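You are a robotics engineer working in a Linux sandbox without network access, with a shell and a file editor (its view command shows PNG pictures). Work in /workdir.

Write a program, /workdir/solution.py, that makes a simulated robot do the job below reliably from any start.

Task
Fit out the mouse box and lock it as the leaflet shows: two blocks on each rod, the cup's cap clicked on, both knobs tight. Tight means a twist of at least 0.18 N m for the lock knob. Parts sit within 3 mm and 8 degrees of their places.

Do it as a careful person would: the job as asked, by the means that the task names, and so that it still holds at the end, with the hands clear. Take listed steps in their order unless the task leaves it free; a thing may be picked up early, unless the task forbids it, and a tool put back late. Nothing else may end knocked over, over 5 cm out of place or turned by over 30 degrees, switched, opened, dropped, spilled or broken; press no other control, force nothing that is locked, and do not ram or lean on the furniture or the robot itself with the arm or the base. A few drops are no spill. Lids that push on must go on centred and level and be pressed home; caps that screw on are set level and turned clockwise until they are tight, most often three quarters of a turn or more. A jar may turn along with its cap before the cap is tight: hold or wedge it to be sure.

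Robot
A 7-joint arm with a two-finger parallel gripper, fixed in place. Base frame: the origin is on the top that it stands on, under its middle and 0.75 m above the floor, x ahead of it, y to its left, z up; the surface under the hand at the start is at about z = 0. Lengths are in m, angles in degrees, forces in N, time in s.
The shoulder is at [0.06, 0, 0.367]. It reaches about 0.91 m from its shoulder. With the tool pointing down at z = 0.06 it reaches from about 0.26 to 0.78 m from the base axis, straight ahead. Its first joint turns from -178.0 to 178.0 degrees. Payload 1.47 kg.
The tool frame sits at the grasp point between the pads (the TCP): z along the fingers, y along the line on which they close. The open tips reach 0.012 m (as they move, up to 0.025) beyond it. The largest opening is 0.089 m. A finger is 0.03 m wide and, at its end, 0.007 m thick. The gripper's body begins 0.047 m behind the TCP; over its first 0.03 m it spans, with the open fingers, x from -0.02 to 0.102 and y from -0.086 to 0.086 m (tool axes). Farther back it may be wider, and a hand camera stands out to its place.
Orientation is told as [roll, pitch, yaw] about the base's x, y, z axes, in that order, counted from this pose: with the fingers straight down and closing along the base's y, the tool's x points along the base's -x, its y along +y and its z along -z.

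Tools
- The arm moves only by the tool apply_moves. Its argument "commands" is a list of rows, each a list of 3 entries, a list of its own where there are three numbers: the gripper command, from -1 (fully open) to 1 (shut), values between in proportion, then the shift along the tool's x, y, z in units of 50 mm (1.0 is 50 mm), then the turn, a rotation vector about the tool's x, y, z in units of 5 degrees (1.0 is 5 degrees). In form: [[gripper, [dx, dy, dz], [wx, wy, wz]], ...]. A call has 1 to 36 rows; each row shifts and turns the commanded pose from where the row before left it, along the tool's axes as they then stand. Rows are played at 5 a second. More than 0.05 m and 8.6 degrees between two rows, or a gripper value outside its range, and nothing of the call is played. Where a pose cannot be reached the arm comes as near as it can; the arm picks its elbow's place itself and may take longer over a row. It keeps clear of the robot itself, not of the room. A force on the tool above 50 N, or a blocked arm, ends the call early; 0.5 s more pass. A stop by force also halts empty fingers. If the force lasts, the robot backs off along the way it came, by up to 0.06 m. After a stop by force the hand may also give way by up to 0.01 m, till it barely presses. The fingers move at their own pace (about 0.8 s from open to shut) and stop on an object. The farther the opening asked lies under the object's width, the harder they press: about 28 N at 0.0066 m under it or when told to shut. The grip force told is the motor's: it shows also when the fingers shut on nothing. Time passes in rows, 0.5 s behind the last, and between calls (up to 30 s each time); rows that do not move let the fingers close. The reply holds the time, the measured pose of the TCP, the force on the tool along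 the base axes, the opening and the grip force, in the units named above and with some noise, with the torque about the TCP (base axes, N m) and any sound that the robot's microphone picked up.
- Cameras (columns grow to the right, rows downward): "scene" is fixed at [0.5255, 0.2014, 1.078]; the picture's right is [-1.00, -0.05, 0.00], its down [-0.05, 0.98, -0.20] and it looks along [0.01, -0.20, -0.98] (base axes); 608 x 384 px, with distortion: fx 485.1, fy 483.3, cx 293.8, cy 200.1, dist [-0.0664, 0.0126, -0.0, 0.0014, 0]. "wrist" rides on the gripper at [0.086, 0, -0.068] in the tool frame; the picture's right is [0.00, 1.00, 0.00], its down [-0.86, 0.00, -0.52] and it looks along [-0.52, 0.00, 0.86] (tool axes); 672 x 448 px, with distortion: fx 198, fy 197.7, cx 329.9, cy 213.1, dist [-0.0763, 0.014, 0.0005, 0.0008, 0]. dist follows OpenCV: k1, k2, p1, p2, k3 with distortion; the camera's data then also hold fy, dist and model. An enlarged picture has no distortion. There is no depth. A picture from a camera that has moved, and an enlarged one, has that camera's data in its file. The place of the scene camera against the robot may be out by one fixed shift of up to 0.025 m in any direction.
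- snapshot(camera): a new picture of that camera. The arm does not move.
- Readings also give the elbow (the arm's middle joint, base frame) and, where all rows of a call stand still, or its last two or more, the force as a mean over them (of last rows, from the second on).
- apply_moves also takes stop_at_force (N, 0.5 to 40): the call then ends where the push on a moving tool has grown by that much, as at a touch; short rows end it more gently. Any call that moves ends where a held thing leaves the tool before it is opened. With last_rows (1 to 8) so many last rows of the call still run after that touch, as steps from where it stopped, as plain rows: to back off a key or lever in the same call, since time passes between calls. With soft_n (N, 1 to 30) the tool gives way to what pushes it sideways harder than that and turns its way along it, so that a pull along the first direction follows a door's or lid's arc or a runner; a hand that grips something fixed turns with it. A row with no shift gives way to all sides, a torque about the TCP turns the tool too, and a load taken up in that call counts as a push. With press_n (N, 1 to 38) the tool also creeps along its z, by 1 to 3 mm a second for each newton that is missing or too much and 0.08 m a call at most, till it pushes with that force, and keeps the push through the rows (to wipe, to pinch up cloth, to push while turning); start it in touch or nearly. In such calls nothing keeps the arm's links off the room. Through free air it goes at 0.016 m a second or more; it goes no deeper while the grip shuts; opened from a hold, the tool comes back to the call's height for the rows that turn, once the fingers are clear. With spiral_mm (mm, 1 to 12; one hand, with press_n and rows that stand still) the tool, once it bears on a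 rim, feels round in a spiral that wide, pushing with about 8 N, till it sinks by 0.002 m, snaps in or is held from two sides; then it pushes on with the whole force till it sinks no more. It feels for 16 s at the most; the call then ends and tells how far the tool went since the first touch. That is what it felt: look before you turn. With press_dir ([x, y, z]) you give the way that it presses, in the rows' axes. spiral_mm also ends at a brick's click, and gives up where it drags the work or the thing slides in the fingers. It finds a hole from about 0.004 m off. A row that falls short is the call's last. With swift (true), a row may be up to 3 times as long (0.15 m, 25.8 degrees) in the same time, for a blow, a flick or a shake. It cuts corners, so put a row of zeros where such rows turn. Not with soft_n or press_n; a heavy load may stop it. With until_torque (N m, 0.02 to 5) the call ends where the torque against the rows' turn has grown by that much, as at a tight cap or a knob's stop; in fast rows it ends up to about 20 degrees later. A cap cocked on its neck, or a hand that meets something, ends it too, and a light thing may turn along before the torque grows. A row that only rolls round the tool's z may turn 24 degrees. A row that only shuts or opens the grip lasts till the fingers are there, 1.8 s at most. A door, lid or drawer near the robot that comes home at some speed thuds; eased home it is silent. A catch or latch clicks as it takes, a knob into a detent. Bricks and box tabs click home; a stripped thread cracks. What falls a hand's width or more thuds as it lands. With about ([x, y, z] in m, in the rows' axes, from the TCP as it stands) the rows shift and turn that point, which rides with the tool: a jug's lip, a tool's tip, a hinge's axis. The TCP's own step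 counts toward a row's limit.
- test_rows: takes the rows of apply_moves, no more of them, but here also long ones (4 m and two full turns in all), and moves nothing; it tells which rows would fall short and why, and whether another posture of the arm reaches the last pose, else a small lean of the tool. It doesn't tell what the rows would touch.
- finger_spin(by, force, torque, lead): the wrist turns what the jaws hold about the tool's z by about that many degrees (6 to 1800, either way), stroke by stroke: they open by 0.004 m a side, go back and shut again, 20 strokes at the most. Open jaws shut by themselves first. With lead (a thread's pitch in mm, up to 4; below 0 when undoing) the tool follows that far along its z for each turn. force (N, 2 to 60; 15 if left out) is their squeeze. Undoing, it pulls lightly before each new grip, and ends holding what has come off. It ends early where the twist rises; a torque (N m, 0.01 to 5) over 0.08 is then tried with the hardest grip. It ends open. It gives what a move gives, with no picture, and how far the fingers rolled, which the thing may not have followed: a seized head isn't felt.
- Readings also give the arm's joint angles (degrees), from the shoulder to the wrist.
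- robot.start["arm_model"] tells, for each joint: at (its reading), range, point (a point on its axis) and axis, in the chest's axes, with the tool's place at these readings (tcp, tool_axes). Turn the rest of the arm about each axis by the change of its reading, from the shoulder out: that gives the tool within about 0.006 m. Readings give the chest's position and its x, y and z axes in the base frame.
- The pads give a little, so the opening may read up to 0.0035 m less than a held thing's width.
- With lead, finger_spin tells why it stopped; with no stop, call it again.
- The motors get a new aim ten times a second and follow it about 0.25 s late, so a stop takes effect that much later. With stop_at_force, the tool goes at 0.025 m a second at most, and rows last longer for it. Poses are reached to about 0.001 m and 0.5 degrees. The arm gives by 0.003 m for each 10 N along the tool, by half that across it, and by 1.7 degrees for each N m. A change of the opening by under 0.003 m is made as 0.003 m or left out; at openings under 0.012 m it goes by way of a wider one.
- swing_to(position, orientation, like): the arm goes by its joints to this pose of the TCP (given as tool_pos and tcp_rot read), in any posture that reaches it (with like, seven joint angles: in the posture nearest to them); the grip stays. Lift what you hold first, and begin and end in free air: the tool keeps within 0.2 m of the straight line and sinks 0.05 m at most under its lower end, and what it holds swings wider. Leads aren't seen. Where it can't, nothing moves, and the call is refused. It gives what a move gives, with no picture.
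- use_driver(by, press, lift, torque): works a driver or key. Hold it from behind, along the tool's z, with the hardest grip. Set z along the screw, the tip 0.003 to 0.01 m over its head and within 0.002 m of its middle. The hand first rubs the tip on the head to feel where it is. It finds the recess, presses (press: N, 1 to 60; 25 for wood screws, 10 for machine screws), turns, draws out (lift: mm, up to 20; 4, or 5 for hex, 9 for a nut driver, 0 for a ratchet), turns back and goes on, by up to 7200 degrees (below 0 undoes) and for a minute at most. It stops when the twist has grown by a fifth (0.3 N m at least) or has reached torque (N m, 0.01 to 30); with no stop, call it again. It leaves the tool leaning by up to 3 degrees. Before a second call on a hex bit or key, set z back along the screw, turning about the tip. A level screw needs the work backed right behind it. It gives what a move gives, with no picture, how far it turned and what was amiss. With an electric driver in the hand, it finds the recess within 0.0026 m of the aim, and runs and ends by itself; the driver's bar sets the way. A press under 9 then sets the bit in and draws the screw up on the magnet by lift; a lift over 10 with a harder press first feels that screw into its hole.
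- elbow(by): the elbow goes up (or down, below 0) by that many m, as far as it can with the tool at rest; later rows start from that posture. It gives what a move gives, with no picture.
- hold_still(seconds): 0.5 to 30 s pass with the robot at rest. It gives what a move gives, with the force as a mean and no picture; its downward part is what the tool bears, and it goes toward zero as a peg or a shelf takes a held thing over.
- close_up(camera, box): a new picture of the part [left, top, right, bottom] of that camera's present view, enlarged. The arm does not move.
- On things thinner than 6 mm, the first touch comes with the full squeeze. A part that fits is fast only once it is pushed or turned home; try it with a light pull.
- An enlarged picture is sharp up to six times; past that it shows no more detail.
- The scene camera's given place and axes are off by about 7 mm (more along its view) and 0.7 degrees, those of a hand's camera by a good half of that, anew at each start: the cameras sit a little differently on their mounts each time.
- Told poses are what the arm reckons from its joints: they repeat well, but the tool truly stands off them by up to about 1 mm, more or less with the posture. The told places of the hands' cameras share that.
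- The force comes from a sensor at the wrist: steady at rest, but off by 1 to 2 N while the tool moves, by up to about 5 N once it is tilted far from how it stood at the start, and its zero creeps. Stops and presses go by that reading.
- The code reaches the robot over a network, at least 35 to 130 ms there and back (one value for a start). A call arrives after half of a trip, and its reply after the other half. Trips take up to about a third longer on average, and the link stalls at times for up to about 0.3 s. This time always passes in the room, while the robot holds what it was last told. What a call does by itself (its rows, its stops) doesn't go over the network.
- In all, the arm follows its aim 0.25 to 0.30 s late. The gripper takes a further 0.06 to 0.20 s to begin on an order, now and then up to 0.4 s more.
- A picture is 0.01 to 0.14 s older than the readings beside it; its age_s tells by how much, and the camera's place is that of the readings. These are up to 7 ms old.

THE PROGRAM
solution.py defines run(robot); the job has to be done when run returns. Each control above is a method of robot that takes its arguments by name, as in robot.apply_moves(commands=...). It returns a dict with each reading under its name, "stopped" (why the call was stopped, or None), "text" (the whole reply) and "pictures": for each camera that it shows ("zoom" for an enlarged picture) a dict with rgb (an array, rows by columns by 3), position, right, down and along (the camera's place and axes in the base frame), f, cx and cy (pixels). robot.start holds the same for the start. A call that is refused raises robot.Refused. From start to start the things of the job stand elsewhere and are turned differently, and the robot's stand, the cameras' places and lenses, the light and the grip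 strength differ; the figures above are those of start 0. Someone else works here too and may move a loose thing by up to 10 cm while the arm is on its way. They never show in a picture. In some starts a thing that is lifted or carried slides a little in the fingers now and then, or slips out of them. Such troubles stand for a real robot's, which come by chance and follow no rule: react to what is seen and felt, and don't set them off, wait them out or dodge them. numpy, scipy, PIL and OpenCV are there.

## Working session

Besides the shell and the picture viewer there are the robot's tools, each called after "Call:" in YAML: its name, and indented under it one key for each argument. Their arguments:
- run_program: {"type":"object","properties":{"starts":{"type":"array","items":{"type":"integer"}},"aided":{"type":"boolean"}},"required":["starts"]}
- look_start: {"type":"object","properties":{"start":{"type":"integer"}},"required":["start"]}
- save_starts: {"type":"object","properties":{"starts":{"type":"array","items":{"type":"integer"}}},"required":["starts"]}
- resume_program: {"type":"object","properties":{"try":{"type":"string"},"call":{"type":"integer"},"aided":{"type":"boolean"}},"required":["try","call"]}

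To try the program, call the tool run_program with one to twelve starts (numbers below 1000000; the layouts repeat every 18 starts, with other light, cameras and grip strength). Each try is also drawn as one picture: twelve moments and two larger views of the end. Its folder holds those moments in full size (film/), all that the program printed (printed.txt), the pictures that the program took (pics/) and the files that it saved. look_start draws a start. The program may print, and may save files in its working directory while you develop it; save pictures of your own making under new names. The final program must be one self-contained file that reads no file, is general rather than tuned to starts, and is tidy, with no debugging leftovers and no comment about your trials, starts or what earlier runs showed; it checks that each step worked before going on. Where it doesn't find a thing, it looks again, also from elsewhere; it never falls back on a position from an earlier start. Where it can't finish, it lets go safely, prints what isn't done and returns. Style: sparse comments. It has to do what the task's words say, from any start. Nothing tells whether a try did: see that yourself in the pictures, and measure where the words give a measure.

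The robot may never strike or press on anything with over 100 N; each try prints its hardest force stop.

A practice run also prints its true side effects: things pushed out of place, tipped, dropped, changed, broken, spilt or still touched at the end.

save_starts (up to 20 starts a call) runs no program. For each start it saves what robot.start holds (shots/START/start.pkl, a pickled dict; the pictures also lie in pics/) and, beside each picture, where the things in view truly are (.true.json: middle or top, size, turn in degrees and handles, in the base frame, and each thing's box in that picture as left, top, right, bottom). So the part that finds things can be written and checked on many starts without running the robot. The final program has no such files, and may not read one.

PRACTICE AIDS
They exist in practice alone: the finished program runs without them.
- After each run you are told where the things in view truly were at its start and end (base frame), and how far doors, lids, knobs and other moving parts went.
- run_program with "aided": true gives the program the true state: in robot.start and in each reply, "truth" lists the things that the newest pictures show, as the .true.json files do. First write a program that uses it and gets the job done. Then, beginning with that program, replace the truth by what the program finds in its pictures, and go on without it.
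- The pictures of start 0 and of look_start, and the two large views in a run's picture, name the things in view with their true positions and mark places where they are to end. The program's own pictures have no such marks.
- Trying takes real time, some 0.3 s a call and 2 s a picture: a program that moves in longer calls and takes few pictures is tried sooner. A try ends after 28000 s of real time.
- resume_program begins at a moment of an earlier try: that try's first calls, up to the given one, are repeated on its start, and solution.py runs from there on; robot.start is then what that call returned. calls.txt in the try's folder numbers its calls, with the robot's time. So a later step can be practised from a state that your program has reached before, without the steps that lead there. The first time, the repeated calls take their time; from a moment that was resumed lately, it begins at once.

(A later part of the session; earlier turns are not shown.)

```bash
cd /workdir; cat dev/src/60_job.py | head -420
```

```text
# ---------------------------------------------------------------- the job

TILES = np.array([(x, y, 0.01) for x, ys in zip((0.29, 0.1, -0.1, -0.29), itertools.cycle([(-0.03, 0.14), (0.14, -0.03)])) for y in ys])
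SIGHT = turn(-16 * EY) @ UP  # the line of sight, in the tool frame, that the open fingers leave most room around
HOVER = 0.022
DEAREST = 28  # the highest cost of a carry
FOUND = 0.5  # the least quality of a part that is found again
TIGHT = 0.25  # N m
UPRIGHT, SIDEWAYS, UPSIDE_DOWN = (3, 0, 0), (11, 90, 90), (16, 180, 180)  # a detour's cost, the tilt when let go and when at rest
LAYINGS = {BAFFLE: [SIDEWAYS], ROD: [SIDEWAYS], BLOCK: [UPRIGHT, (4.5, 35, 0), SIDEWAYS], LID: [UPRIGHT],
           **{kind: [UPRIGHT, (4.5, tipped, 0), SIDEWAYS, UPSIDE_DOWN] for kind, tipped in ((CUP, 28), (CAP, 50), (KNOB, 15))}}


@dataclass
class Plan:
    cost: float
    part: Body
    grip: Grip
    seat: Seat
    start: Approach
    goal: Approach

    @property
    def pick(self):
        return self.start.stand(self.grip)


def overlaps(body, others):
    return any(apart(body.at, other.at) < 0.3 * (min(body.kind.size[:2]) + min(other.kind.size[:2])) + 0.003
               and abs(body.at[2] - other.at[2]) < 0.01 or body.kind is other.kind and apart(body.at, other.at) < body.kind.size[0] / 2
               for other in others)


def near_board(at):
    return abs(at[0]) < BOARD[1] + 0.06 and BOARD[2] - 0.025 < at[1] < BOARD[3] + 0.05


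def resting_in(body, kind):
    """A body of another kind on the same foot: a holder's part, or a part's holder."""
    foot = body.at - body.axis * body.kind.size[2] / 2
    return Body(kind, rigid(swing(body.axis, UP) @ body.pose[:3, :3], foot + kind.size[2] / 2 * UP))


class Job:
    def __init__(self, robot):
        self.robot, self.arm = robot, Arm(robot)
        self.box, self.bare = Body(BOX, np.eye(4)), None
        self.parts, self.fixtures = [], []
        self.held, self.in_hand, self.width = None, None, 0.0
        self.driven, self.checked, self.just_found = set(), False, None

    # ---- what is known

    def seats(self):
        return [replace(seat, pose=self.box.pose @ seat.pose) for seat in leaflet()]

    def sitter(self, seat):
        return next((part for part in self.parts if part is not self.held and seat.holds(part)), None)

    def loose(self, kind):
        seats = self.seats()
        return [part for part in self.parts if part.kind is kind and not any(seat.holds(part) for seat in seats)]

    def on_box(self, body):
        x, y, z = apply(inverse(self.box.pose), body.at)
        return abs(x) < 0.13 and abs(y) < 0.07 and z > 0.028

    def anchor(self, body):
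        """What a body moves with: the box, or the bench."""
        return self.box if self.on_box(body) else Body(BOX, np.eye(4))

    def relief(self, *without):
        bodies = [self.box, *self.fixtures, *self.parts]
        return self.bare.plus([body.cloud for body in bodies if body not in without and body is not self.held])

    def holders(self, kind):
        """Seats in the empty holders for a kind of part."""
        others = [part for part in self.parts if part is not self.held]
        return [Seat(kind, resting_in(body, kind).pose, body.kind.size[2], body.kind) for body in self.fixtures
                if body.kind is HOLDERS.get(kind) and all(apart(part.at, body.at) > 0.015 for part in others)]

    def free_spot(self, relief):
        """The roomiest place on the board where the hand can also lean aside, and the direction to that side."""
        spots = slab(*(BOARD + np.array([1, -1, 1, -1]) * 0.035), BOARD_TOP, 0.015)
        bare = (relief.heights < BOARD_TOP + MM).astype(np.uint8)
        room = cv2.distanceTransform(bare, cv2.DIST_L2, 5).ravel()[relief.cells(spots)] * MM
        aside, leaning = unit(np.cross(UP, spots - self.arm.base[:3, 3])), np.full(len(spots), 8.0)
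        for side in (aside, -aside):
            x, z = unit(side + UP), unit(side - UP)
            tools = np.array([*map(rigid, np.stack([x, np.cross(z, x), z], -1), spots + 0.01 * UP - 0.025 * z)])
            costs = self.arm.strain(tools[:, :3, 3], tools[:, :3, :3]) + crowding(tools, hand_points(0.05)[::5], relief)
            leaning = np.minimum(leaning, costs)
        best = np.argmax(room.clip(0, 0.08) - 0.008 * leaning - 0.02 * apart(spots, self.box.at))
        return spots[best], aside[best]

    # ---- moving and looking

    def route(self, goal, start=None, in_hand=None):
        """The way to a pose: high with an empty hand, low and slow with a load."""
        start = self.arm.tool if start is None else start
        if in_hand is None:
            points = np.vstack([hand_points(gap)[::5] for gap in (FULL_GAP, 0.045, 0)])
            return self.arm.route(start, goal, self.relief(), points, 0.025, 0.06, 0.04)
        cloud = in_hand.cloud
        points = np.vstack([hand_points(0.04)[::4], in_hand.hull, cloud[::len(cloud) // 400]])
        return self.arm.route(start, goal, self.relief(), points, 0.016, 0.025, 0.02)

    def go(self, goal):
        for last in (self.held, True):
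            stopped = self.arm.follow(self.route(goal, in_hand=self.in_hand))
            self.check_hold()
            error = inverse(goal) @ self.arm.tool
            there = not stopped and np.linalg.norm(error[:3, 3]) < 0.005 and np.linalg.norm(turn_vector(error[:3, :3])) < 3
            if there and (last or not self.arm.flipped):
                return self.arm.raise_elbow()
            if last:
                raise Trouble(f'the arm fell short: {stopped}')
            self.arm.unwind()

    def view(self, point, distance, half, direction=-UP):
        """Takes the empty hand to where the camera sees a point from about a direction, and looks."""
        arm, relief = self.arm, self.relief()
        if arm.flipped:
            arm.unwind()
        angles = grid(span(-40, 40, 8), span(-24, 24, 8), range(0, 360, 15))
        R = Rotation.from_euler('yxz', angles, degrees=True).as_matrix() @ TOOL_DOWN
        at = point - R @ (distance * SIGHT + arm.camera[:3, 3])
        costs = (angle(R @ SIGHT, direction) / 10) ** 2 + (angle(R[..., 2], -UP) / 40) ** 2 + (angles[:, 1] / 20) ** 2 + arm.strain(at, R)
        arm.opening = FULL_GAP
        for _ in range(8):
            i = costs.argmin()
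            goal = rigid(R[i], at[i])
            goal = moved(goal, max(0, relief.shortfall(apply(goal, hand_points(FULL_GAP)), 10) + 0.012) * UP)
            if arm.reaches(self.route(goal)):
                self.go(goal)
                return arm.look(point, half)
            costs[(R * R[i]).sum((1, 2)) > 2.8] = np.inf
        raise Trouble('no viewpoint is in reach')

    def stand_over(self, point, gap, without):
        """The best upright pose with the fingertips at a point."""
        tools = np.array([rigid(turn(yaw * UP) @ TOOL_DOWN, point + tip_reach(gap) * UP) for yaw in range(0, 360, 10)])
        costs = self.arm.strain(tools[:, :3, 3], tools[:, :3, :3]) + crowding(tools, hand_points(gap), self.relief(*without)).clip(0, 5)
        return tools[costs.argmin()]

    # ---- finding things

    def find_box(self):
        arm = self.arm
        level = Relief.level(0)
        arm.shift(max(0.0, 0.36 - arm.tool[2, 3]) * UP, 0.04)
        height, width = self.robot.start['pictures']['scene']['rgb'].shape[:2]
        guess = spot_box(View(self.robot.close_up(camera='scene', box=[0, 0, width, height])['pictures']['zoom'], arm.base))
        targets = ([] if guess is None else [guess[:3, 3]]) + [turn(bearing * UP) @ EX * 0.55 for bearing in (0, 35, -35, 70, -70)]
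        for target in targets:
            arm.base = np.eye(4)
            at = unit(target) * np.clip(apart(target, 0) - 0.09, 0.35, 0.6) + 0.35 * UP
            arm.follow(arm.route(arm.tool, rigid(arm.rolled(at, -UP, 0), at), level, hand_points(FULL_GAP)[::20], 0, 0.32, 0.04))
            arm.raise_elbow()
            rough = spot_box(arm.look())
            if rough is not None and self.survey_box(rough):
                return
        raise Trouble('the box was not found')

    def survey_box(self, rough):
        """Looks at the box from all round, which also calibrates the camera, and lays the bench frame under it."""
        arm, views = self.arm, []
        arm.base, arm.mount[:], self.box.pose = inverse(rough), np.eye(4), np.eye(4)
        self.bare = Relief.bare(arm.base)
        for roll, lean in ((0, 0), (90, 0), (90, 30), (0, 30), (-90, 30), (-90, 0)):
            at = (0.175 if lean else 0.16) * UP
            self.go(rigid(arm.rolled(at, -UP, roll) @ turn(lean * EY), at))
            views.append(arm.look(0.07 * UP, 0.095 if roll else 0.13))
        if calibrate(self.box, views, self.bare, arm.mount) < 0.6:
            return False
        bench = rigid(turn(turn_vector(self.box.pose[:3, :3]) * UP), self.box.at)
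        arm.base, self.box.pose = inverse(bench) @ arm.base, inverse(bench) @ self.box.pose
        self.bare = Relief.bare(arm.base)
        self.fixtures = [Body(STUD, self.box.pose @ rigid(at=(s * STUD_X, 0, STUD_TOP - STUD.size[2] / 2))) for s in (1, -1)]
        return True

    def track_box(self, view):
        """Measures the box in a view, which cancels the arm's own error there; what is on the box moves with it."""
        box, relief = Body(BOX, self.box.pose), self.relief()
        quality = fit(box, [view], relief, (1.5, 1.5, 0.7), (0.1, 0.1, 0.3), (2, 1, 0.6))
        if quality < 0.55:
            box.pose = self.box.pose
            slide_to_edges(box, [view], relief, (12, 12, 0), 1.5, (-3, 0, 3))
            quality = fit(box, [view], relief, (1.5, 1.5, 0.7), (0.1, 0.1, 1), (2, 1, 0.6))
        if quality < 0.55:
            box.pose = self.box.pose
            quality = home_in(box, [self.arm.look(held=self.held)], self.bare, (110, 110, 0), range(-30, 31, 3))
        if quality >= 0.55:
            change = box.pose @ inverse(self.box.pose)
            for body in [body for body in self.parts + self.fixtures if self.on_box(body) and body is not self.held] + [self.box]:
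                body.pose = change @ body.pose

    def survey(self):
        """Finds the parts that stand on the board, and the holders."""
        views = [self.view(centre, 0.3, 0.14) for centre in TILES]
        for kind, count in ((LID, 1), (BAFFLE, 2), (BLOCK, 4), (CAP, 1), (KNOB, 2), (CUP, 1), (ROD_HOLDER, 2)):
            leads, doubts, relief = [], [], self.relief()

            def free(at):
                alone = relief.under(at, int(0.4 * min(kind.size[:2]) / MM) + 5 * (not kind.colour)) < BOARD_TOP + MM
                return alone & (bool(kind.colour) | (relief.under(at) > 0))

            for centre, view in zip(TILES, views):
                search = Search(kind, [view], relief, self.parts + self.fixtures, centre, 0.15)
                R, at = search.flat()
                found = search.best(R[free(at)], at[free(at)], True, count + 1)
                leads += [(quality + search.merit(body), quality, body) for quality, body in found if quality > 0.3 and free(body.at)]
            for _, quality, body in sorted(leads, key=lambda lead: -lead[0]):
                if count and len(doubts) < 6 and not overlaps(body, self.parts + self.fixtures + doubts):
                    plain = kind.colour and kind is not BAFFLE and quality > kind.sure + 0.1
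                    if plain or self.verify(body) and not overlaps(body, self.parts + self.fixtures):
                        self.note(resting_in(body, ROD) if kind is ROD_HOLDER else body)
                        count -= 1
                    else:
                        doubts.append(body)

    def verify(self, body):
        """Takes a close, slanting look at something that seemed to be there."""
        half = body.kind.size.max() / 2 + 0.03
        view = self.view(body.top, max(0.18, 2 * half), half, self.sight_lines(body)[0])
        if body.kind is ROD_HOLDER:
            return self.refit(body, view, 3) > 0.4 and self.refit(resting_in(body, ROD), view, 0) > 0.5
        return self.refit(body, view, 15 if body.kind is BAFFLE else 3) > body.kind.sure

    def slant(self, point, heading, lean):
        """A line of sight that leans from the vertical; at heading 0 it runs toward the robot."""
        toward_base = np.degrees(np.arctan2(*(self.arm.base[1::-1, 3] - point[1::-1])))
        return turn((toward_base + heading) * UP) @ turn(-lean * EY) @ -UP

    def sight_lines(self, body):
        """Two good directions to see a standing body from."""
        if body.kind is not BAFFLE:
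            return self.slant(body.at, 0, 15), self.slant(body.at, 120, 15)
        normal = body.pose[:3, 1] * np.sign(body.pose[:3, 1] @ (self.box.at + 0.1 * EY - body.at))
        return -UP - 0.45 * normal, 0.45 * normal - UP

    def note(self, part):
        """Keeps a part in mind, and the holder that it must be standing in."""
        self.parts.append(part)
        if part.kind in HOLDERS and part.tilt < 8 and part.at[2] < 0.035 and all(apart(part.at, body.at) > 0.015 for body in self.fixtures):
            self.fixtures.append(resting_in(part, HOLDERS[part.kind]))

    def ground(self, point):
        """Where a small part would lie under a point."""
        return np.r_[point[:2], min(self.relief().under(point, 5), FLOOR) + 0.01]

    def inspect(self, lost, point, radius, top):
        """Looks for a part near a point from three more sides; returns it, or None."""
        kind, views = lost.kind, [top]
        half = radius + kind.size.max() / 2
        for heading in (-60, 180, 60):
            with contextlib.suppress(Trouble):
                views.append(self.view(point, max(0.19, 2 * half), half, self.slant(point, heading, 24)))
        seats = [seat for seat in self.seats() + self.holders(kind)
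                 if seat.kind is kind and apart(seat.at, point) < half and not self.sitter(seat)]
        found = Search(kind, views, self.relief(), self.parts + self.fixtures, point, radius).anyhow(seats)
        found = [(quality + 0.06 * body.axis @ lost.axis, body) for quality, body in found if quality > FOUND]
        return max(found, key=lambda lead: lead[0])[1] if found and len(views) > 2 else None

    def hunt(self, lost):
        """Looks for a part that is not where it was: close by first, then in the box and all over the board."""
        places = [(apply(self.box.pose, side * 0.055 * EX), 0.09, 0.085) for side in (1, -1)] + [(tile, 0.14, 0) for tile in TILES]
        places.sort(key=lambda place: apart(place[0], lost.near))
        tried = []
        for centre, radius, closely in [(lost.near, 0.14, 0.06), *places]:
            centre = self.ground(centre)
            try:
                top = self.view(centre, np.clip(2.1 * radius, 0.2, 0.36), radius + 0.01)
            except Trouble:
                continue
            found = Search(lost.kind, [top], self.relief(), self.parts + self.fixtures, centre, radius).anyhow()
            leads = [(body.at, 0.045) for quality, body in found[:3] if quality > 0.3 and near_board(body.at)]
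            for point, reach in leads + [(centre, closely)] * bool(closely):
                if point is centre or all(apart(point, other) > 0.02 for other in tried):
                    tried.append(point)
                    self.just_found = self.inspect(lost, self.ground(point) if point[2] < 0.06 else point, reach, top)
                    if self.just_found:
                        self.note(self.just_found)
                        return
        raise Missing(f'the {lost.kind.name} was not found')

    def refit(self, part, view, reach):
        """Corrects a resting part's pose from a view; returns how well it matches."""
        relief = self.relief(part)
        slide_to_edges(part, [view], relief, (reach, reach, 0), 1.2, (-3, 0, 3) if not part.kind.round else (0,))
        sway = {ROD: 1.0, BAFFLE: 0.2}.get(part.kind, 0.1)
        return fit(part, [view], relief, *(((3, 3, 0.5), (sway, sway, 2)) if part.tilt < 3 else ((1, 1, 0.3), 1)))

    # ---- planning a carry

    def plan(self, part, seat):
        """The cheapest carry to the seat, or else to a place where the part can be gripped anew."""
        relief, (grips, ways) = self.relief(part), grips_of(part.kind)
        start = Approach(self.arm, part.kind, part.pose, relief, ways)
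        best = Plan(DEAREST, part, None, None, start, None)
        for detour, stop in [(0, seat), *self.stops(part, relief)]:
            if detour < best.cost:
                goal = Approach(self.arm, part.kind, stop.pose, relief, ways, stop.headings)
                cost, grip = best_grip(grips, start, goal, best.cost - detour)
                if grip:
                    best = Plan(cost + detour, part, grip, stop, start, goal)
        return best

    def stops(self, part, relief):
        """Other ways for a part to rest off the box, each with the cost of the detour. Set down tipped, it falls upright."""
        kind, (spot, aside) = part.kind, self.free_spot(relief)
        stops = [(3, holder) for holder in self.holders(kind) if apart(holder.at, part.at) > 0.02 or part.tilt > 10]
        for detour, tilt, settled in LAYINGS[kind]:
            R = swing(EY, aside) @ turn(tilt * EX)
            alike = abs(settled - part.tilt) < 20 and (tilt != 90 or abs(part.axis @ aside) > 0.9)
            if part is self.held or apart(spot, part.at) > 0.05 or not alike:
                headings = (-15, 0, 15, 165, 180, 195) if tilt == 90 else (0,) if kind.round and not tilt else range(0, 360, 15)
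                stops.append((detour, Seat(kind, rigid(R, spot - (kind.hull @ R[2]).min() * UP), headings=headings)))
        return stops

    def reachable(self, plan):
        """Has the arm test a plan, and changes the plan till it passes."""
        grips, ways = grips_of(plan.part.kind)
        for _ in range(8):
            if plan.grip is None:
                break
            pick, place = plan.pick.tool, plan.goal.stand(plan.grip).tool
            there = self.route(pick)
            if self.arm.reaches(there + self.route(place, pick, Body(plan.part.kind, inverse(plan.grip.hand)))):
                return plan
            if self.arm.reaches(there):
                plan.goal.rule_out(place, ways)
            else:
                plan.start.rule_out(pick, ways)
            plan.grip = best_grip(grips, plan.start, plan.goal, DEAREST)[1]
        if plan.part is self.just_found:
            self.drag(plan.part)
        self.lose(plan.part, 'could not be gripped where it lay')

    def drag(self, part):
        """Slides a part that is hemmed in to a better place, under the closed fingertips."""
        arm = self.arm
        for tool, change in plan_drags(arm, part, self.relief(part))[:12]:
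            above = moved(tool, 0.06 * UP)
            if arm.reaches(self.route(above) + [tool] + line(tool, change @ tool, 0.02)):
                arm.opening = 0
                self.go(above)
                arm.settle(moved(tool, 0.012 * UP))
                arm.shift(-0.024 * UP, 0.002, stop_at_force=3)
                arm.follow(line(arm.tool, change @ arm.tool, 0.003, 4), stop_at_force=12, press_n=4, press_dir=(-arm.tool[2, :3]).tolist())
                arm.shift(0.07 * UP)
                part.pose = change @ part.pose
                return

    # ---- handling

    def check_hold(self):
        if self.held and (self.arm.gap < self.width - 0.0036 or 'left the tool' in (self.arm.reading['stopped'] or '')):
            part, self.held, self.in_hand = self.held, None, None
            self.parts.remove(part)
            raise Lost(f'the {part.kind.name} slipped out', part.kind, self.arm.tool[:3, 3])

    def lose(self, part, why):
        self.parts.remove(part)
        raise Lost(f'the {part.kind.name} {why}', part.kind, part.at, part.axis * (not part.kind.either_way_up))

    def fetch(self, part, seat):
        """Picks a part up; returns the plan that its grip was chosen for."""
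        arm, kind = self.arm, part.kind
        plan = self.reachable(self.plan(part, seat))
        for _ in range(0 if part is self.just_found else 3):
            pick, before = plan.pick, part.pose
            arm.opening = max(pick.opening, 0.04)
            self.go(moved(pick.tool, (0.09 if kind is LID else 0.05) * UP))
            if self.refit(part, arm.look(part.at, kind.size.max() / 2 + 0.02), 7) < (kind.sure if part.tilt < 3 else FOUND):
                self.lose(part, 'is not where it was')
            plan = self.reachable(self.plan(part, seat))
            if np.linalg.norm(part.at - before[:3, 3]) < 0.008 and angle(plan.pick.tool[:3, 2], pick.tool[:3, 2]) < 20:
                break
        pick, width = plan.pick, plan.grip.width
        above = moved(pick.tool, 0.02 * way_out(pick.tool))
        arm.opening = pick.opening
        hover = moved(above, 0.025 * UP)
        if part is self.just_found or np.linalg.norm(turn_vector(hover[:3, :3].T @ arm.tool[:3, :3])) > 12:
            self.go(hover)
        self.just_found = None
        arm.settle(hover)
        arm.follow(line(hover, above, 0.005) + line(above, pick.tool, 0.003), stop_at_force=8)
        short = arm.tool[2, 3] - pick.tool[2, 3]
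        if short < 0.003:
            if arm.reading['stopped']:
                arm.shift(0.0012 * UP)
            arm.grip(0)
            self.held, self.width = part, width
            self.in_hand = Body(kind, inverse(arm.tool) @ part.pose)
            if -0.0036 < arm.gap - width < 0.002 and self.look_in_hand(arm.look(part.at, kind.size.max() / 2 + 0.02, part), False):
                arm.shift(0.016 * (part.axis if kind in (ROD, BAFFLE) and part.tilt < 35 else UP), 0.005)
                self.check_hold()
                return plan
            self.held, self.in_hand = None, None
            arm.grip(pick.opening)
        arm.follow(line(arm.tool, above, 0.01) + [hover])
        self.lose(part, 'was not between the fingers')

    def look_in_hand(self, view, may_have_slid):
        """Measures the held part, which shifts as the fingers close and may slide later; tells whether it was made out."""
        part, relief, side = self.held, self.relief(), view.tool[:3, 1]
        part.pose = view.tool @ self.in_hand.pose
        if len(contours(part, view, relief)[0]) < 20:
            return True
        thin = self.width < 0.01  # then its size does not tell its distance
        sight, pads = unit(across(part.at - view.eye, side)), apply(view.tool, 0.015 * UP)
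        axes, trials = np.c_[sight, side, np.cross(sight, side)], [(0, part.pose)]
        if may_have_slid:
            slides = np.outer(range(-18, 12, 2), way_out(view.tool)) if thin else grid(range(-12, 13, 4), [0], range(-12, 13, 3)) @ axes.T
            trials += [(0.06 + 0.002 * abs(slide[2]) + 0.012 * apart(slide, 0), moved(part.pose, slide * MM))
                       for slide in slides if thin or np.linalg.norm(slide) < 14.5]
            trials += [(0.28, rigid(turn(by * side), pads) @ moved(part.pose, -pads)) for by in (-14, -7, 7, 14)]
        best = -1, part.pose
```

```bash
cd /workdir; cat dev/src/60_job.py | sed -n '405,700p'
```

```text
    def look_in_hand(self, view, may_have_slid):
        """Measures the held part, which shifts as the fingers close and may slide later; tells whether it was made out."""
        part, relief, side = self.held, self.relief(), view.tool[:3, 1]
        part.pose = view.tool @ self.in_hand.pose
        if len(contours(part, view, relief)[0]) < 20:
            return True
        thin = self.width < 0.01  # then its size does not tell its distance
        sight, pads = unit(across(part.at - view.eye, side)), apply(view.tool, 0.015 * UP)
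        axes, trials = np.c_[sight, side, np.cross(sight, side)], [(0, part.pose)]
        if may_have_slid:
            slides = np.outer(range(-18, 12, 2), way_out(view.tool)) if thin else grid(range(-12, 13, 4), [0], range(-12, 13, 3)) @ axes.T
            trials += [(0.06 + 0.002 * abs(slide[2]) + 0.012 * apart(slide, 0), moved(part.pose, slide * MM))
                       for slide in slides if thin or np.linalg.norm(slide) < 14.5]
            trials += [(0.28, rigid(turn(by * side), pads) @ moved(part.pose, -pads)) for by in (-14, -7, 7, 14)]
        best = -1, part.pose
        for doubt, pose in sorted(trials, key=lambda trial: trial[0]):
            if best[0] < 0.95 - doubt:
                view.held = Body(part.kind, pose)
                shift = (0.3 if thin else 1.5 if doubt else 0.7, 1, 1)
                tilt = (3, 0.5, 3) if thin and doubt else (0.5, 1, 1.5) if doubt or not may_have_slid else 0.3
                quality = fit(view.held, [view], relief, axes * shift, view.tool[:3, :3] * tilt, (3, 2, 1.5, 1, 0.5)[not (thin and doubt):]) - doubt
                best = max(best, (quality, view.held.pose), key=lambda result: result[0])
        view.held = part
        if best[0] < 0.65 * part.kind.sure:
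            return False
        part.pose, self.in_hand.pose = best[1], inverse(view.tool) @ best[1]
        return True

    def deliver(self, plan):
        """Carries the held part to the plan's seat, sets it in and lets go."""
        arm, part, seat = self.arm, self.held, plan.seat
        place = plan.goal.stand(plan.grip)
        lie = max(plan.goal.poses, key=lambda pose: (pose * (place.tool @ self.in_hand.pose))[:3, :3].sum())
        anchor = self.anchor(seat)
        lie = inverse(anchor.pose) @ lie

        def goal():
            return anchor.pose @ lie @ inverse(self.in_hand.pose)

        for spiral in (4, 5, 7, 7):
            self.go(moved(goal(), (seat.entry + HOVER) * UP))
            view = arm.look(apply(arm.tool, self.in_hand.at) - 0.01 * UP, part.kind.size.max() / 2 + 0.035, part)
            if not self.look_in_hand(view, True) and seat.entry:
                raise Trouble(f'the {part.kind.name} cannot be made out in the hand')
            if anchor is self.box and part.kind not in (LID, KNOB):
                self.track_box(view)
            if apart(goal()[:3, 3], arm.tool[:3, 3]) < 0.015:
                mouth = self.mouth(seat, view, apply(goal(), self.in_hand.at))
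                if self.set_down(seat, moved(goal(), mouth * (seat.guide is not ROD)), mouth * (seat.guide is ROD), spiral):
                    break
                arm.shift(max(0.0, goal()[2, 3] + seat.entry + HOVER - arm.tool[2, 3]) * UP, 0.01)
                self.check_hold()
        else:
            raise Trouble(f'the {part.kind.name} does not go in')
        self.let_go(place.opening)
        if not seat.entry:
            self.lose(part, 'was set down to be gripped anew')
        pose = anchor.pose @ lie
        self.confirm(part, moved(pose, np.clip(part.at[2] - pose[2, 3], seat.proud / 2, seat.proud) * UP))

    def mouth(self, seat, view, centre):
        """How far the top of the seat's guide lies off the seat's middle."""
        guide = next((body for body in self.parts + self.fixtures if body.kind is seat.guide and apart(body.at, centre) < 0.01), None)
        if guide is None:
            return np.zeros(3)
        if guide.kind in (STUD, CUP, ROD_HOLDER):
            trial = Body(guide.kind, guide.pose)
            if fit(trial, [view], self.relief(guide), (1.5, 1.5, 0.3), 0.1, (2, 1, 0.6)) > 0.5:
                guide.pose = trial.pose
        return (guide.top - centre) * [1, 1, 0]

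    def set_down(self, seat, goal, offset, spiral):
        """Lowers the held part by feel, entering with an offset; tells whether it went in."""
        arm, force = self.arm, 5 if seat.kind is ROD else 7
        above, entry, engaged = (moved(goal, offset + (seat.entry + height) * UP) for height in (0.016, 0.003, -0.004))
        deepest = moved(goal, -0.005 * UP)
        arm.settle(above, 0.01)
        self.check_hold()
        arm.follow(line(above, entry, 0.004) + line(entry, engaged, 0.002) + line(engaged, deepest, 0.003), stop_at_force=force)
        allowed = max(seat.proud + 0.0027, 0.35 * seat.entry) if seat.entry else 0.03
        early, gained, searched = arm.tool[2, 3] - goal[2, 3] - seat.entry, 1.0, False
        for _ in range(7):
            self.check_hold()
            height = arm.tool[2, 3] - goal[2, 3]
            if height <= allowed or searched and gained < 0.7 * MM:
                break
            if gained < 0.7 * MM:
                arm.follow([arm.tool] * 3, press_n=force + 3, spiral_mm=spiral, press_dir=(-arm.tool[2, :3]).tolist())
                searched = True
            else:
                arm.shift(-(height + 0.005) * UP, 0.002, stop_at_force=force)
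            gained = height - (arm.tool[2, 3] - goal[2, 3])
        if arm.tool[2, 3] - goal[2, 3] <= allowed:
            return True
        if seat.kind is ROD and 0.002 < abs(early) < 0.012:  # the height of the touch tells how far it is from the camera
            sight = unit(self.in_hand.at - arm.camera[:3, 3])
            self.in_hand.pose = moved(self.in_hand.pose, sight * early / max(-arm.tool[2, :3] @ sight, 0.5))
        return False

    def let_go(self, opening):
        arm = self.arm
        self.held.pose = arm.tool @ self.in_hand.pose
        self.held, self.in_hand = None, None
        arm.grip(opening)
        clear = moved(arm.tool, 0.02 * way_out(arm.tool))
        arm.follow(line(arm.tool, clear, 0.01) + line(clear, moved(clear, 0.035 * UP), 0.02))

    def confirm(self, part, pose):
        """Checks by sight that a part sits in a pose."""
        arm, kind, at = self.arm, part.kind, pose[:3, 3]
        half, anchor = kind.size.max() / 2 + 0.035, self.anchor(part)
        part.pose, pose = pose, inverse(anchor.pose) @ pose
        if arm.tool[2, 3] > 0.125:
            arm.grip(FULL_GAP)
        for direction in (None,) * (kind is not BAFFLE) + self.sight_lines(part):
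            view = arm.look(at, half) if direction is None else self.view(at, max(0.18, 2 * half), half, direction)
            if anchor is self.box and kind not in (LID, KNOB):
                self.track_box(view)
            part.pose = anchor.pose @ pose
            if self.refit(part, view, 2) > kind.sure and apart(part.at, apply(anchor.pose, pose[:3, 3])) < 0.003:
                return
        self.lose(part, 'is not where it was put')

    def fill(self, seat):
        loose = self.loose(seat.kind)
        if not loose:
            raise Lost(f'no {seat.kind.name} is in sight', seat.kind, seat.at)
        part = min(loose, key=lambda part: self.plan(part, seat).cost - 30 * self.on_box(part) + apart(part.at, seat.at))
        self.deliver(self.fetch(part, seat))

    def press(self, part, seat, forces):
        """Sets the closed fingertips on a part with each of some forces; tells whether it clicked, and notes its height."""
        arm, heard = self.arm, False
        below = [other for other in self.parts if apart(other.at, part.at) < 0.01]
        tool = self.stand_over(np.r_[part.at[:2], seat.at[2] + part.kind.size[2] / 2], 0, below)
        self.go(moved(tool, 0.04 * UP))
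        arm.grip(0)
        arm.settle(moved(tool, (seat.proud + 0.006) * UP))
        for force in forces:
            arm.shift(tool[:3, 3] - (0.004 + 0.0004 * force) * UP - arm.tool[:3, 3], 0.002 if force > 5 else 0.001, stop_at_force=force)
            heard |= 'snap' in arm.reading['text'] or 'click' in arm.reading['text']
            proud = arm.tool[2, 3] - tool[2, 3]
            arm.shift(0.006 * UP)
        arm.shift(0.05 * UP)
        part.pose = moved(part.pose, (seat.at[2] + proud - part.at[2]) * UP)
        return heard

    def click_on(self, cap, seat):
        heard = self.press(cap, seat, (30, 3))
        self.confirm(cap, cap.pose)
        if not heard and cap.at[2] - seat.at[2] > 0.0005:
            raise Trouble('the cap did not click on')

    def tighten(self, knob, seat):
        arm = self.arm
        tool = self.stand_over(knob.top - 0.01 * UP, KNOB.size[0], [knob])
        arm.opening = KNOB.size[0] + 0.012
        self.go(moved(tool, 0.03 * UP))
        arm.settle(moved(tool, 0.02 * UP))
        arm.shift(-0.02 * UP, 0.004, stop_at_force=8)
        for _ in range(5):
            arm.reading = self.robot.finger_spin(by=1080, force=15, torque=TIGHT, lead=1.0)
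            if arm.reading['stopped']:
                break
        tight = 'twist' in (arm.reading['stopped'] or '')
        arm.grip(KNOB.size[0] + 0.012)
        arm.shift(0.03 * UP)
        self.press(knob, seat, (3,))
        if not tight or knob.at[2] - seat.at[2] > 0.002:
            self.confirm(knob, knob.pose)
            raise Trouble('the knob is not tight')

    def check_inside(self):
        """A last look at what the lid will hide."""
        view = self.view(apply(self.box.pose, 0.06 * UP), 0.2, 0.09)
        self.track_box(view)
        for part in [part for part in self.parts if self.on_box(part) and part.kind in (BAFFLE, BLOCK, CAP)]:
            covered = any(other.kind is BLOCK and apart(other.at, part.at) < 0.01 and other.at[2] > part.at[2] for other in self.parts)
            if not covered and self.refit(Body(part.kind, part.pose), view, 2) < 0.45:
                self.confirm(part, part.pose)
        self.checked = True

    def open_seats(self):
        return [seat for seat in self.seats() if not self.sitter(seat) or seat.proud and self.sitter(seat) not in self.driven]

    def step(self, seat):
        part = self.sitter(seat)
        if self.arm.flipped:
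            self.arm.unwind()
        if part:
            (self.click_on if part.kind is CAP else self.tighten)(part, seat)
            self.driven.add(part)
        elif seat.kind is LID and not self.checked:
            self.check_inside()
        else:
            self.fill(seat)

    def put_down(self):
        """Sets whatever the hand holds in a holder or on a free spot, or failing that on what lies below."""
        part, relief = self.held, self.relief()
        grip = Grip(inverse(self.in_hand.pose), self.width, 0.0, 0)
        goals = [(detour, stop, Approach(self.arm, part.kind, stop.pose, relief, grip.hand[None, :3, :3], stop.headings))
                 for detour, stop in self.stops(part, relief)]
        detour, stop, goal = min(goals, key=lambda goal: goal[0] + goal[2].stand(grip).cost)
        try:
            if goal.stand(grip).tool is not None:
                return self.deliver(Plan(detour, part, grip, stop, None, goal))
            self.go(moved(self.arm.tool, (stop.at - apply(self.arm.tool, self.in_hand.at)) * [1, 1, 0]))
        except Lost:
            raise
        except Trouble as trouble:
            print(trouble)
        self.arm.shift(-self.arm.tool[2, 3] * UP, 0.004, stop_at_force=5)
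        self.check_hold()
        self.let_go(min(self.width + 0.012, FULL_GAP))
        self.lose(part, 'was put down')

    def recover(self, trouble):
        """Empties the hand and finds what has been lost; tells whether the job can go on."""
        lost = None
        for _ in range(4):
            print(trouble)
            lost = trouble if isinstance(trouble, Lost) else lost
            try:
                if self.held:
                    self.put_down()
                elif lost:
                    self.hunt(lost)
                return True
            except Missing as missing:
                print(missing)
                return False
            except Trouble as another:
                trouble = another
        return False

    def work(self):
        self.find_box()
        self.survey()
        fewest, steps = len(self.seats()) + 1, 0
        while (seats := self.open_seats()) and steps < 14:
            fewest, steps = min(fewest, len(seats)), 1 if len(seats) < fewest else steps + 1
            try:
                self.step(seats[0])
            except Trouble as trouble:
                if not self.recover(trouble):
                    return


def run(robot):
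    job = Job(robot)
    try:
        job.work()
    except (Trouble, robot.Refused) as trouble:
        job.recover(trouble)
    job.arm.shift(max(0.0, 0.25 - job.arm.tool[2, 3]) * UP, 0.03)
    job.arm.grip(FULL_GAP)
    left = [seat.kind.name for seat in job.open_seats()]
    print('Not done: ' + ', '.join(left) if left else 'The box is fitted out and locked.')
```

```bash
cd /workdir; cat dev/src/40_arm.py dev/src/50_plan.py
```

```text
# ---------------------------------------------------------------- the arm

class Arm:
    """The robot's controls in the bench frame. Every move starts from the measured pose."""

    def __init__(self, robot):
        self.robot, self.reading = robot, robot.start
        self.base, self.mount = np.eye(4), np.eye(4)
        self.opening = FULL_GAP
        self.lens = robot.start['pictures']['wrist']
        self.camera = inverse(self.tool) @ View(self.lens, self.base).pose
        model = robot.start['arm_model']
        _, shoulder, _, elbow, _, wrist, _ = np.array(model['point'])
        z, hand = np.array(model['axis'][6]), model['tcp'] - wrist
        self.shoulder = shoulder + robot.start['chest position']
        self.upper_arm, self.forearm = np.linalg.norm([elbow - shoulder, wrist - elbow], axis=1)
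        self.hand_length, self.hand_offset = abs(hand @ z), np.linalg.norm(across(hand, z))

    @property
    def tool(self):
        R = Rotation.from_euler('xyz', self.reading['tcp_rot'], degrees=True).as_matrix() @ TOOL_DOWN
        return self.base @ rigid(R, self.reading['tool_pos'])

    @property
    def gap(self):
        return self.reading['finger_gap']

    @property
    def flipped(self):
        """Whether the wrist has turned over, which takes the arm out of the postures that are planned with."""
        return abs(self.reading['joint angles'][4]) > 95

    def posture(self, at, z):
        """With the elbow up: the tool's x with the last joint at zero, the wrist's reach, twist and bend, and the elbow."""
        shoulder, flange = apply(self.base, self.shoulder), at - self.hand_length * z
        side = unit(np.cross(UP, flange - shoulder))
        hinge = side
        for _ in range(3):
            wrist = flange - self.hand_offset * unit(np.cross(z, hinge))
            reach, direction = np.linalg.norm(wrist - shoulder, axis=-1, keepdims=True), unit(wrist - shoulder)
            along = (self.upper_arm ** 2 - self.forearm ** 2 + reach ** 2) / (2 * reach)
            elbow = shoulder + along * direction + unit(np.cross(direction, side)) * np.sqrt((self.upper_arm ** 2 - along ** 2).clip(0))
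            hinge = np.cross(unit(wrist - elbow), z)
            hinge = unit(hinge * np.sign(dot(hinge, side) + 0.1)[..., None] + 0.15 * side)
        bend = 90 - angle(np.cross(side, wrist - elbow), z)
        return unit(np.cross(z, hinge)), reach[..., 0], angle(hinge, side), bend, elbow

    def rolled(self, at, z, roll):
        """The tool's orientation for a direction of the fingers and an angle of the last joint."""
        outward, roll = self.posture(at, z)[0], np.radians(roll)
        x = outward * np.cos(roll) + np.cross(z, outward) * np.sin(roll)
        return np.stack([x, np.cross(z, x), z], -1)

    def roll(self, at, R):
        outward = self.posture(at, R[..., 2])[0]
        return np.degrees(np.arctan2(-dot(outward, R[..., 1]), dot(outward, R[..., 0])))

    def strain(self, at, R):
        """How awkward poses are for the arm; infinite where they are out of its range."""
        roll, (_, reach, twist, bend, _) = self.roll(at, R), self.posture(at, R[..., 2])
        slack = self.upper_arm + self.forearm - reach
        cost = ((0.21 - reach).clip(0) / 0.04) ** 2 + ((0.06 - slack).clip(0) / 0.025) ** 2
        cost += ((twist - np.clip((reach - 0.18) * 250, 0, 45)).clip(0) / 25) ** 2 + ((22 - bend).clip(0) / 12) ** 2
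        cost += ((abs(roll) - 120).clip(0) / 25) ** 2 + (roll / 400) ** 2 + abs(roll - self.reading['joint angles'][6]) / 1500
        return np.where((reach > 0.14) & (slack > 0.008) & (abs(roll) < 160), cost, np.inf)

    def route(self, start, goal, relief, points, clearance, floor, step):
        """Poses from start to goal that keep some points of the tool above the relief and the last joint in range."""
        pivot = apply(self.base, self.shoulder) * [1, 1, 0]
        ends = np.array([start, goal])
        at, z = ends[:, :3, 3] - pivot, ends[:, :3, 2]
        rolls = self.roll(ends[:, :3, 3], ends[:, :3, :3])
        if np.allclose(start, self.tool):
            rolls[0] += 360 * round((self.reading['joint angles'][6] - rolls[0]) / 360)
        bearings = np.unwrap(np.arctan2(at[:, 1], at[:, 0]))
        count = int(max(apart(*at) / 0.008, abs(rolls[1] - rolls[0]) / 4, angle(*z) / 3)) + 2
        t = np.linspace(0, 1, count)[:, None]

        def between(a, b):
            return a + (b - a) * t

        bearing = between(*bearings)
        at = pivot + np.c_[between(*apart(at, 0)) * np.c_[np.cos(bearing), np.sin(bearing)], between(*at[:, 2])]
        R = self.rolled(at, unit(between(*z)), between(*rolls))
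        swept = points @ R.transpose(0, 2, 1) + at[:, None]
        heights = at[:, 2] + np.maximum(relief.shortfall(swept, 10) + clearance, floor - swept[..., 2].min(1)).clip(0)
        heights = np.minimum(np.maximum.accumulate(heights), np.maximum.accumulate(heights[::-1])[::-1])
        at[:, 2] = (heights - 0.012 * abs(np.arange(count) - np.arange(count)[:, None])).max(1)
        corners = [start, *map(rigid, R, at), goal]
        fine = [pose for a, b in zip(corners, corners[1:]) for pose in line(a, b, step / 4, 2)]
        poses = [start]
        for pose, following in zip(fine, fine[1:]):
            jump = inverse(poses[-1]) @ following
            corner = np.linalg.norm(np.cross(pose[:3, 3] - poses[-1][:3, 3], unit(following[:3, 3] - poses[-1][:3, 3]))) > 0.002
            if corner or np.linalg.norm(jump[:3, 3]) > step or np.linalg.norm(turn_vector(jump[:3, :3])) > 8:
                poses.append(pose)
        return poses[1:] + [goal]

    def rows(self, poses, start):
        command = float(np.clip(1 - 2 * self.opening / FULL_GAP, -1, 1))
        steps = [inverse(a) @ b for a, b in zip([start, *poses], poses)]
        return [[command, (step[:3, 3] / 0.05).tolist(), (turn_vector(step[:3, :3]) / 5).tolist()] for step in steps]

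    def reaches(self, poses):
        poses = [poses[i] for i in np.unique(np.linspace(0, len(poses) - 1, 36).astype(int))]
        try:
            return 'would fall short' not in self.robot.test_rows(commands=self.rows(poses, self.tool))
        except self.robot.Refused:
            return False

    def follow(self, poses, **options):
        """Plays the poses; returns why the arm stopped, if it did."""
        rows = self.rows(poses, self.tool)
        for i in range(0, len(rows), 36):
            self.reading = self.robot.apply_moves(commands=rows[i:i + 36], **options)
            if self.reading['stopped']:
                return self.reading['stopped']
        return None

    def shift(self, by, step=0.02, **options):
        return self.follow(line(self.tool, moved(self.tool, by), step), **options)

    def settle(self, goal, step=0.02):
        """Goes straight to a pose nearby and trims the error that is left."""
        for _ in range(3):
            stopped = self.follow(line(self.tool, goal, step))
            error = inverse(goal) @ self.tool
            if stopped or (np.linalg.norm(error[:3, 3]) < 0.35 * MM and np.linalg.norm(turn_vector(error[:3, :3])) < 0.25):
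                return stopped
        return None

    def grip(self, opening):
        self.opening = opening
        self.follow([self.tool])

    def raise_elbow(self):
        tool = self.tool
        sag = self.posture(tool[:3, 3], tool[:3, 2])[-1][2] - apply(self.base, self.reading['elbow'])[2]
        if sag > 0.03:
            self.reading = self.robot.elbow(by=float(sag))

    def unwind(self):
        """Lifts the hand and brings the arm into a plain posture, with the fingers down."""
        self.shift(max(0.0, 0.25 - self.tool[2, 3]) * UP, 0.03)
        at = np.array(self.reading['tool_pos']) * [1, 1, 0]
        bearing = float(np.degrees(np.arctan2(at[1], at[0])))
        try:
            self.reading = self.robot.swing_to(position=(unit(at) * 0.45 + 0.32 * UP).tolist(), orientation=[0, 0, bearing + 180],
                                               like=[bearing, 0, 0, 115, 0, 65, 0])
        except self.robot.Refused:
            self.raise_elbow()

    def look(self, point=None, half=None, held=None):
        """A view from the hand: all of it, or enlarged to reach so far from a point."""
        height, width = self.lens['rgb'].shape[:2]
        box = np.array([0, 0, width, height])
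        if point is not None:
            v = apply(inverse(self.tool @ self.camera @ self.mount), point)
            depth = max(v[2], 0.03)
            slope = (v[:2] / depth).clip(-1.6, 1.6)
            bend = np.polyval([self.lens['dist'][1], self.lens['dist'][0], 1], slope @ slope)
            size = np.clip(half * self.lens['f'] / depth * np.sqrt(1 + slope @ slope), height / 12, height / 2) * np.array([width / height, 1])
            centre = np.clip(slope * bend * self.lens['f'] + [self.lens['cx'], self.lens['cy']], size, box[2:] - size)
            box = np.r_[centre - size, centre + size]
        picture = self.robot.close_up(camera='wrist', box=[int(round(edge)) for edge in box])['pictures']['zoom']
        return View(picture, self.base, self.mount, self.tool, self.gap, held)


# ---------------------------------------------------------------- choosing a grip

@dataclass(eq=False)
class Grip:
    """hand is the tool's pose in the part's frame; way numbers its orientation."""
    hand: np.ndarray
    width: float
    cost: float
    way: int


@dataclass
class Stand:
    """The hand at a part: what it costs, the tool's pose and the fingers' opening."""
    cost: float
    tool: np.ndarray = None
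    opening: float = None


def pad_inset(x, back):
    """How far inside a pad's edge a point lies, by its distance from the middle and behind the tip."""
    side, tip = 0.015 - abs(x), np.minimum(back, 0.036 - back)
    corner = 0.004 - np.hypot((0.004 - side).clip(0), (0.004 - back).clip(0))
    return np.where((side < 0.004) & (back < 0.004), corner, np.minimum(side, tip))


@functools.cache
def grips_of(kind):
    """All fair grips on a kind of part, and their orientations."""
    grips, ways = [], []
    for pinch in kind.pinches:
        half, low, high = pinch.patch
        large = min(2 * half, high - low) > 0.015
        patch = grid(span(-half, half, (3 if half > 0.01 else 1) * MM), [0], span(low, high, (3 if large else 1) * MM))
        tip = tip_reach(pinch.width)
        for pitch in pinch.pitches:
            R = turn(pitch * EY) @ TOOL_DOWN
            x, _, z = (patch @ R).T
            first, step = np.ceil((x.max() + 0.012) / 0.002), 4 if half > 0.02 else 1
            offsets = grid(0.002 * step * np.arange(-(first // step), first // step + 1) + round(x.mean(), 3),
                           z.min() + np.arange(2, min(np.ptp(z) / MM + 12, 36), 2 if large else 1) * MM)
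            sideways, back = x - offsets[:, :1], offsets[:, 1:] - z
            inset = pad_inset(sideways, back)
            on = inset > 0.3 * MM
            length = np.hypot(*(np.where(on, v, -1).max(1) - np.where(on, v, 1).min(1) for v in (sideways, back)))
            middle = (sideways * on).sum(1) / np.maximum(on.sum(1), 1)
            costs = (0.4 * abs(back.max(1) - pinch.bite) / pinch.bite + 3 * (1 - length / 0.007).clip(0)
                     + 3 * (1 - inset.max(1) / 0.005).clip(0) + 30 * abs(middle) + 30 * abs(offsets[:, 0]))
            places = np.c_[offsets[:, 0], np.zeros(len(offsets)), offsets[:, 1] - tip] @ R.T
            lowest = places[:, 2] + tip * R[2, 2] - 0.015 * abs(R[2, 0])
            fair = (on.sum(1) > 2) & (inset.max(1) > 1.2 * MM) & (lowest > pinch.lowest)
            grips += [Grip(rigid(pinch.frame) @ rigid(R, at), pinch.width, cost, len(ways)) for at, cost in zip(places[fair], costs[fair])]
            ways.append(pinch.frame @ R)
    return grips, np.array(ways)


@functools.cache
def swept_points(width, opening):
    """The open hand with the closed fingertips: a few points at the tips, and all."""
    closed = hand_points(width)
    tips = closed[closed[:, 2] > tip_reach(width) - 0.005]
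    return tips[::3], np.vstack([tips, hand_points(opening)])


def way_out(tool):
    """The steepest direction in which a part passes between the open fingers."""
    return unit(across(UP, tool[..., :3, 1]))


def crowding(tools, points, relief):
    """How tight it is for the hand at each pose; infinite where it does not fit."""
    swept = carried(points, tools)
    if abs(tools[:, 2, 1]).max() > 0.1:
        swept = np.hstack([swept, swept[:, ::3] + 0.02 * way_out(tools)[:, None]])
    room = -relief.shortfall(swept, 1)
    cost = np.where(room > 0.3 * MM, 0.6 * (1 - room / (2.5 * MM)).clip(0), np.inf)
    fits = np.isfinite(cost)
    for margin, penalty in ((2, 1.0), (4, 0.6), (7, 0.2)):
        cost[fits] += penalty * (relief.shortfall(swept[fits], margin) > -0.3 * MM)
    return cost


class Approach:
    """The hand's ways of standing at one pose of a part."""

    def __init__(self, arm, kind, pose, relief, ways, headings=(0,)):
        turns = (turn(np.outer(headings, UP))[:, None] @ pose[:3, :3] @ kind.symmetries).reshape(-1, 3, 3)
        self.poses, self.relief = np.array([rigid(R, pose[:3, 3]) for R in turns]), relief
        R = turns @ ways[:, None]
        lean, skew = angle(R[..., 2], -UP), abs(90 - angle(R[..., 1], UP))
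        costs = (lean / 32) ** 2 + (skew / 15) ** 2 + arm.strain(pose[:3, 3] - 0.025 * R[..., 2], R)
        self.costs = np.where((lean < 68) & (skew < 50), costs, np.inf)
        self.least = self.costs.min(1)
        self.eye, self.known = arm.camera[:, 3], {}

    def stand(self, grip):
        if grip not in self.known:
            self.known[grip] = self.find_stand(grip)
        return self.known[grip]

    def find_stand(self, grip):
        costs, best = self.costs[grip.way], Stand(np.inf)
        order = np.argsort(costs)[:min(48, np.isfinite(costs).sum())]
        tools, costs = self.poses[order] @ grip.hand, costs[order]
        for slack, penalty in ((0.012, 0), (0.0055, 1)):
            opening = float(np.clip(grip.width + slack, 0.0125, FULL_GAP))
            tips, points = swept_points(grip.width, opening)
            left = np.flatnonzero(costs + penalty < best.cost)
            for some in (tips, points[::9]):
                left = left[np.isfinite(crowding(tools[left], some, self.relief))] if len(left) else left
            for group in np.array_split(left, len(left) // 6 + 1):
                if len(group) and costs[group[0]] + penalty < best.cost:
                    total = costs[group] + penalty + crowding(tools[group], points, self.relief)
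                    total += 0.5 * self.relief.hides(self.poses[order[group], :3, 3], tools[group, :3] @ self.eye)
                    if total.min() < best.cost:
                        best = Stand(total.min(), tools[group[total.argmin()]], opening)
        return best

    def rule_out(self, tool, ways):
        """Drops the orientations near one that the arm cannot take."""
        R = self.poses[:, :3, :3] @ ways[:, None]
        self.costs[(R * tool[:3, :3]).sum((-1, -2)) > 1 + 2 * np.cos(np.radians(16))] = np.inf
        self.least, self.known = self.costs.min(1), {}


def best_grip(grips, start, goal, limit):
    """The cheapest grip under a limit that suits both ends of a carry: its cost, and the grip or None."""
    bounds = np.array([grip.cost + start.least[grip.way] + goal.least[grip.way] for grip in grips])
    best = None
    for i in np.argsort(bounds):
        if bounds[i] > limit - 0.05:
            break
        cost = grips[i].cost + start.stand(grips[i]).cost
        if cost + goal.least[grips[i].way] < limit and cost + goal.stand(grips[i]).cost < limit:
            limit, best = cost + goal.stand(grips[i]).cost, grips[i]
    return limit, best



def fingertip_poses(arm, part, relief):
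    """The best poses of the closed hand on top of a part, and their costs."""
    hand = hand_points(0)
    turns = Rotation.from_euler('yxz', grid([-20, 0, 20], [-20, 0, 20], range(0, 360, 15)), degrees=True).as_matrix() @ TOOL_DOWN
    offsets = disc(0, 0, 0, 0.0188, 0.0063)
    tools = np.array([rigid(R, part.at + offset - tip_reach(0) * R[:, 2]) for R in turns for offset in offsets])
    alone = Relief.level(-1).plus([part.cloud])
    tools[:, 2, 3] += alone.shortfall(carried(hand[:150], tools))
    costs = np.tile(apart(offsets, 0), len(turns)) / 0.008 + angle(tools[:, :3, 2], -UP) / 15
    costs += arm.strain(tools[:, :3, 3], tools[:, :3, :3]) + crowding(tools, hand[::9], relief)
    order = np.argsort(costs)[:min(100, np.isfinite(costs).sum())]
    return tools[order], costs[order]


def plan_drags(arm, part, relief):
    """Ways to slide a part under the fingertips to where it can be gripped, the best first: the tool's pose on it, and the change."""
    kind, (grips, ways), (tools, costs) = part.kind, grips_of(part.kind), fingertip_poses(arm, part, relief)
    unhindered = Approach(arm, kind, part.pose, Relief.level(part.hull[:, 2].min()), ways)
    grips = [best_grip([grip for grip in grips if grip.width == width], unhindered, unhindered, 20)[1]
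             for width in {pinch.width for pinch in kind.pinches}]
    grips, cloud, drags = [grip for grip in grips if grip], part.cloud[::len(part.cloud) // 600], []

    def jammed(points):
        return (relief.under(points) > points[:, 2] + 0.002).mean()

    spins = (0, 1.5, -1.5, 5, -5, 12, -12) if kind in (ROD, BAFFLE) else (0,)
    for heading, spin in itertools.product(range(0, 360, 20), spins) if len(tools) else ():
        total = costs
        for count in range(16):
            change = moved(rigid(at=part.at), count * 0.004 * turn(heading * UP) @ EX, turn(count * spin * UP)) @ rigid(at=-part.at)
            points, left = apply(change, cloud), np.isfinite(total)
            total = total.copy()
            total[left] = np.maximum(total[left], costs[left] + crowding(change @ tools[left], hand_points(0)[::3], relief))
            if jammed(points) > jammed(cloud) + 0.005 or np.isinf(total).all() or abs(count * spin) > 75:
                break
            if count % 3 == 0 < count:
                there = Approach(arm, kind, change @ part.pose, relief, ways)
                clutter = sum(relief.under(points, margin).mean() for margin in (6, 15, 28))
                cost = best_grip(grips, there, there, 16)[0] + 150 * clutter + 0.5 * total.min() + 0.1 * count
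                drags.append((cost, tools[total.argmin()], change))
    return [drag[1:] for drag in sorted(drags, key=lambda drag: drag[0])]
```

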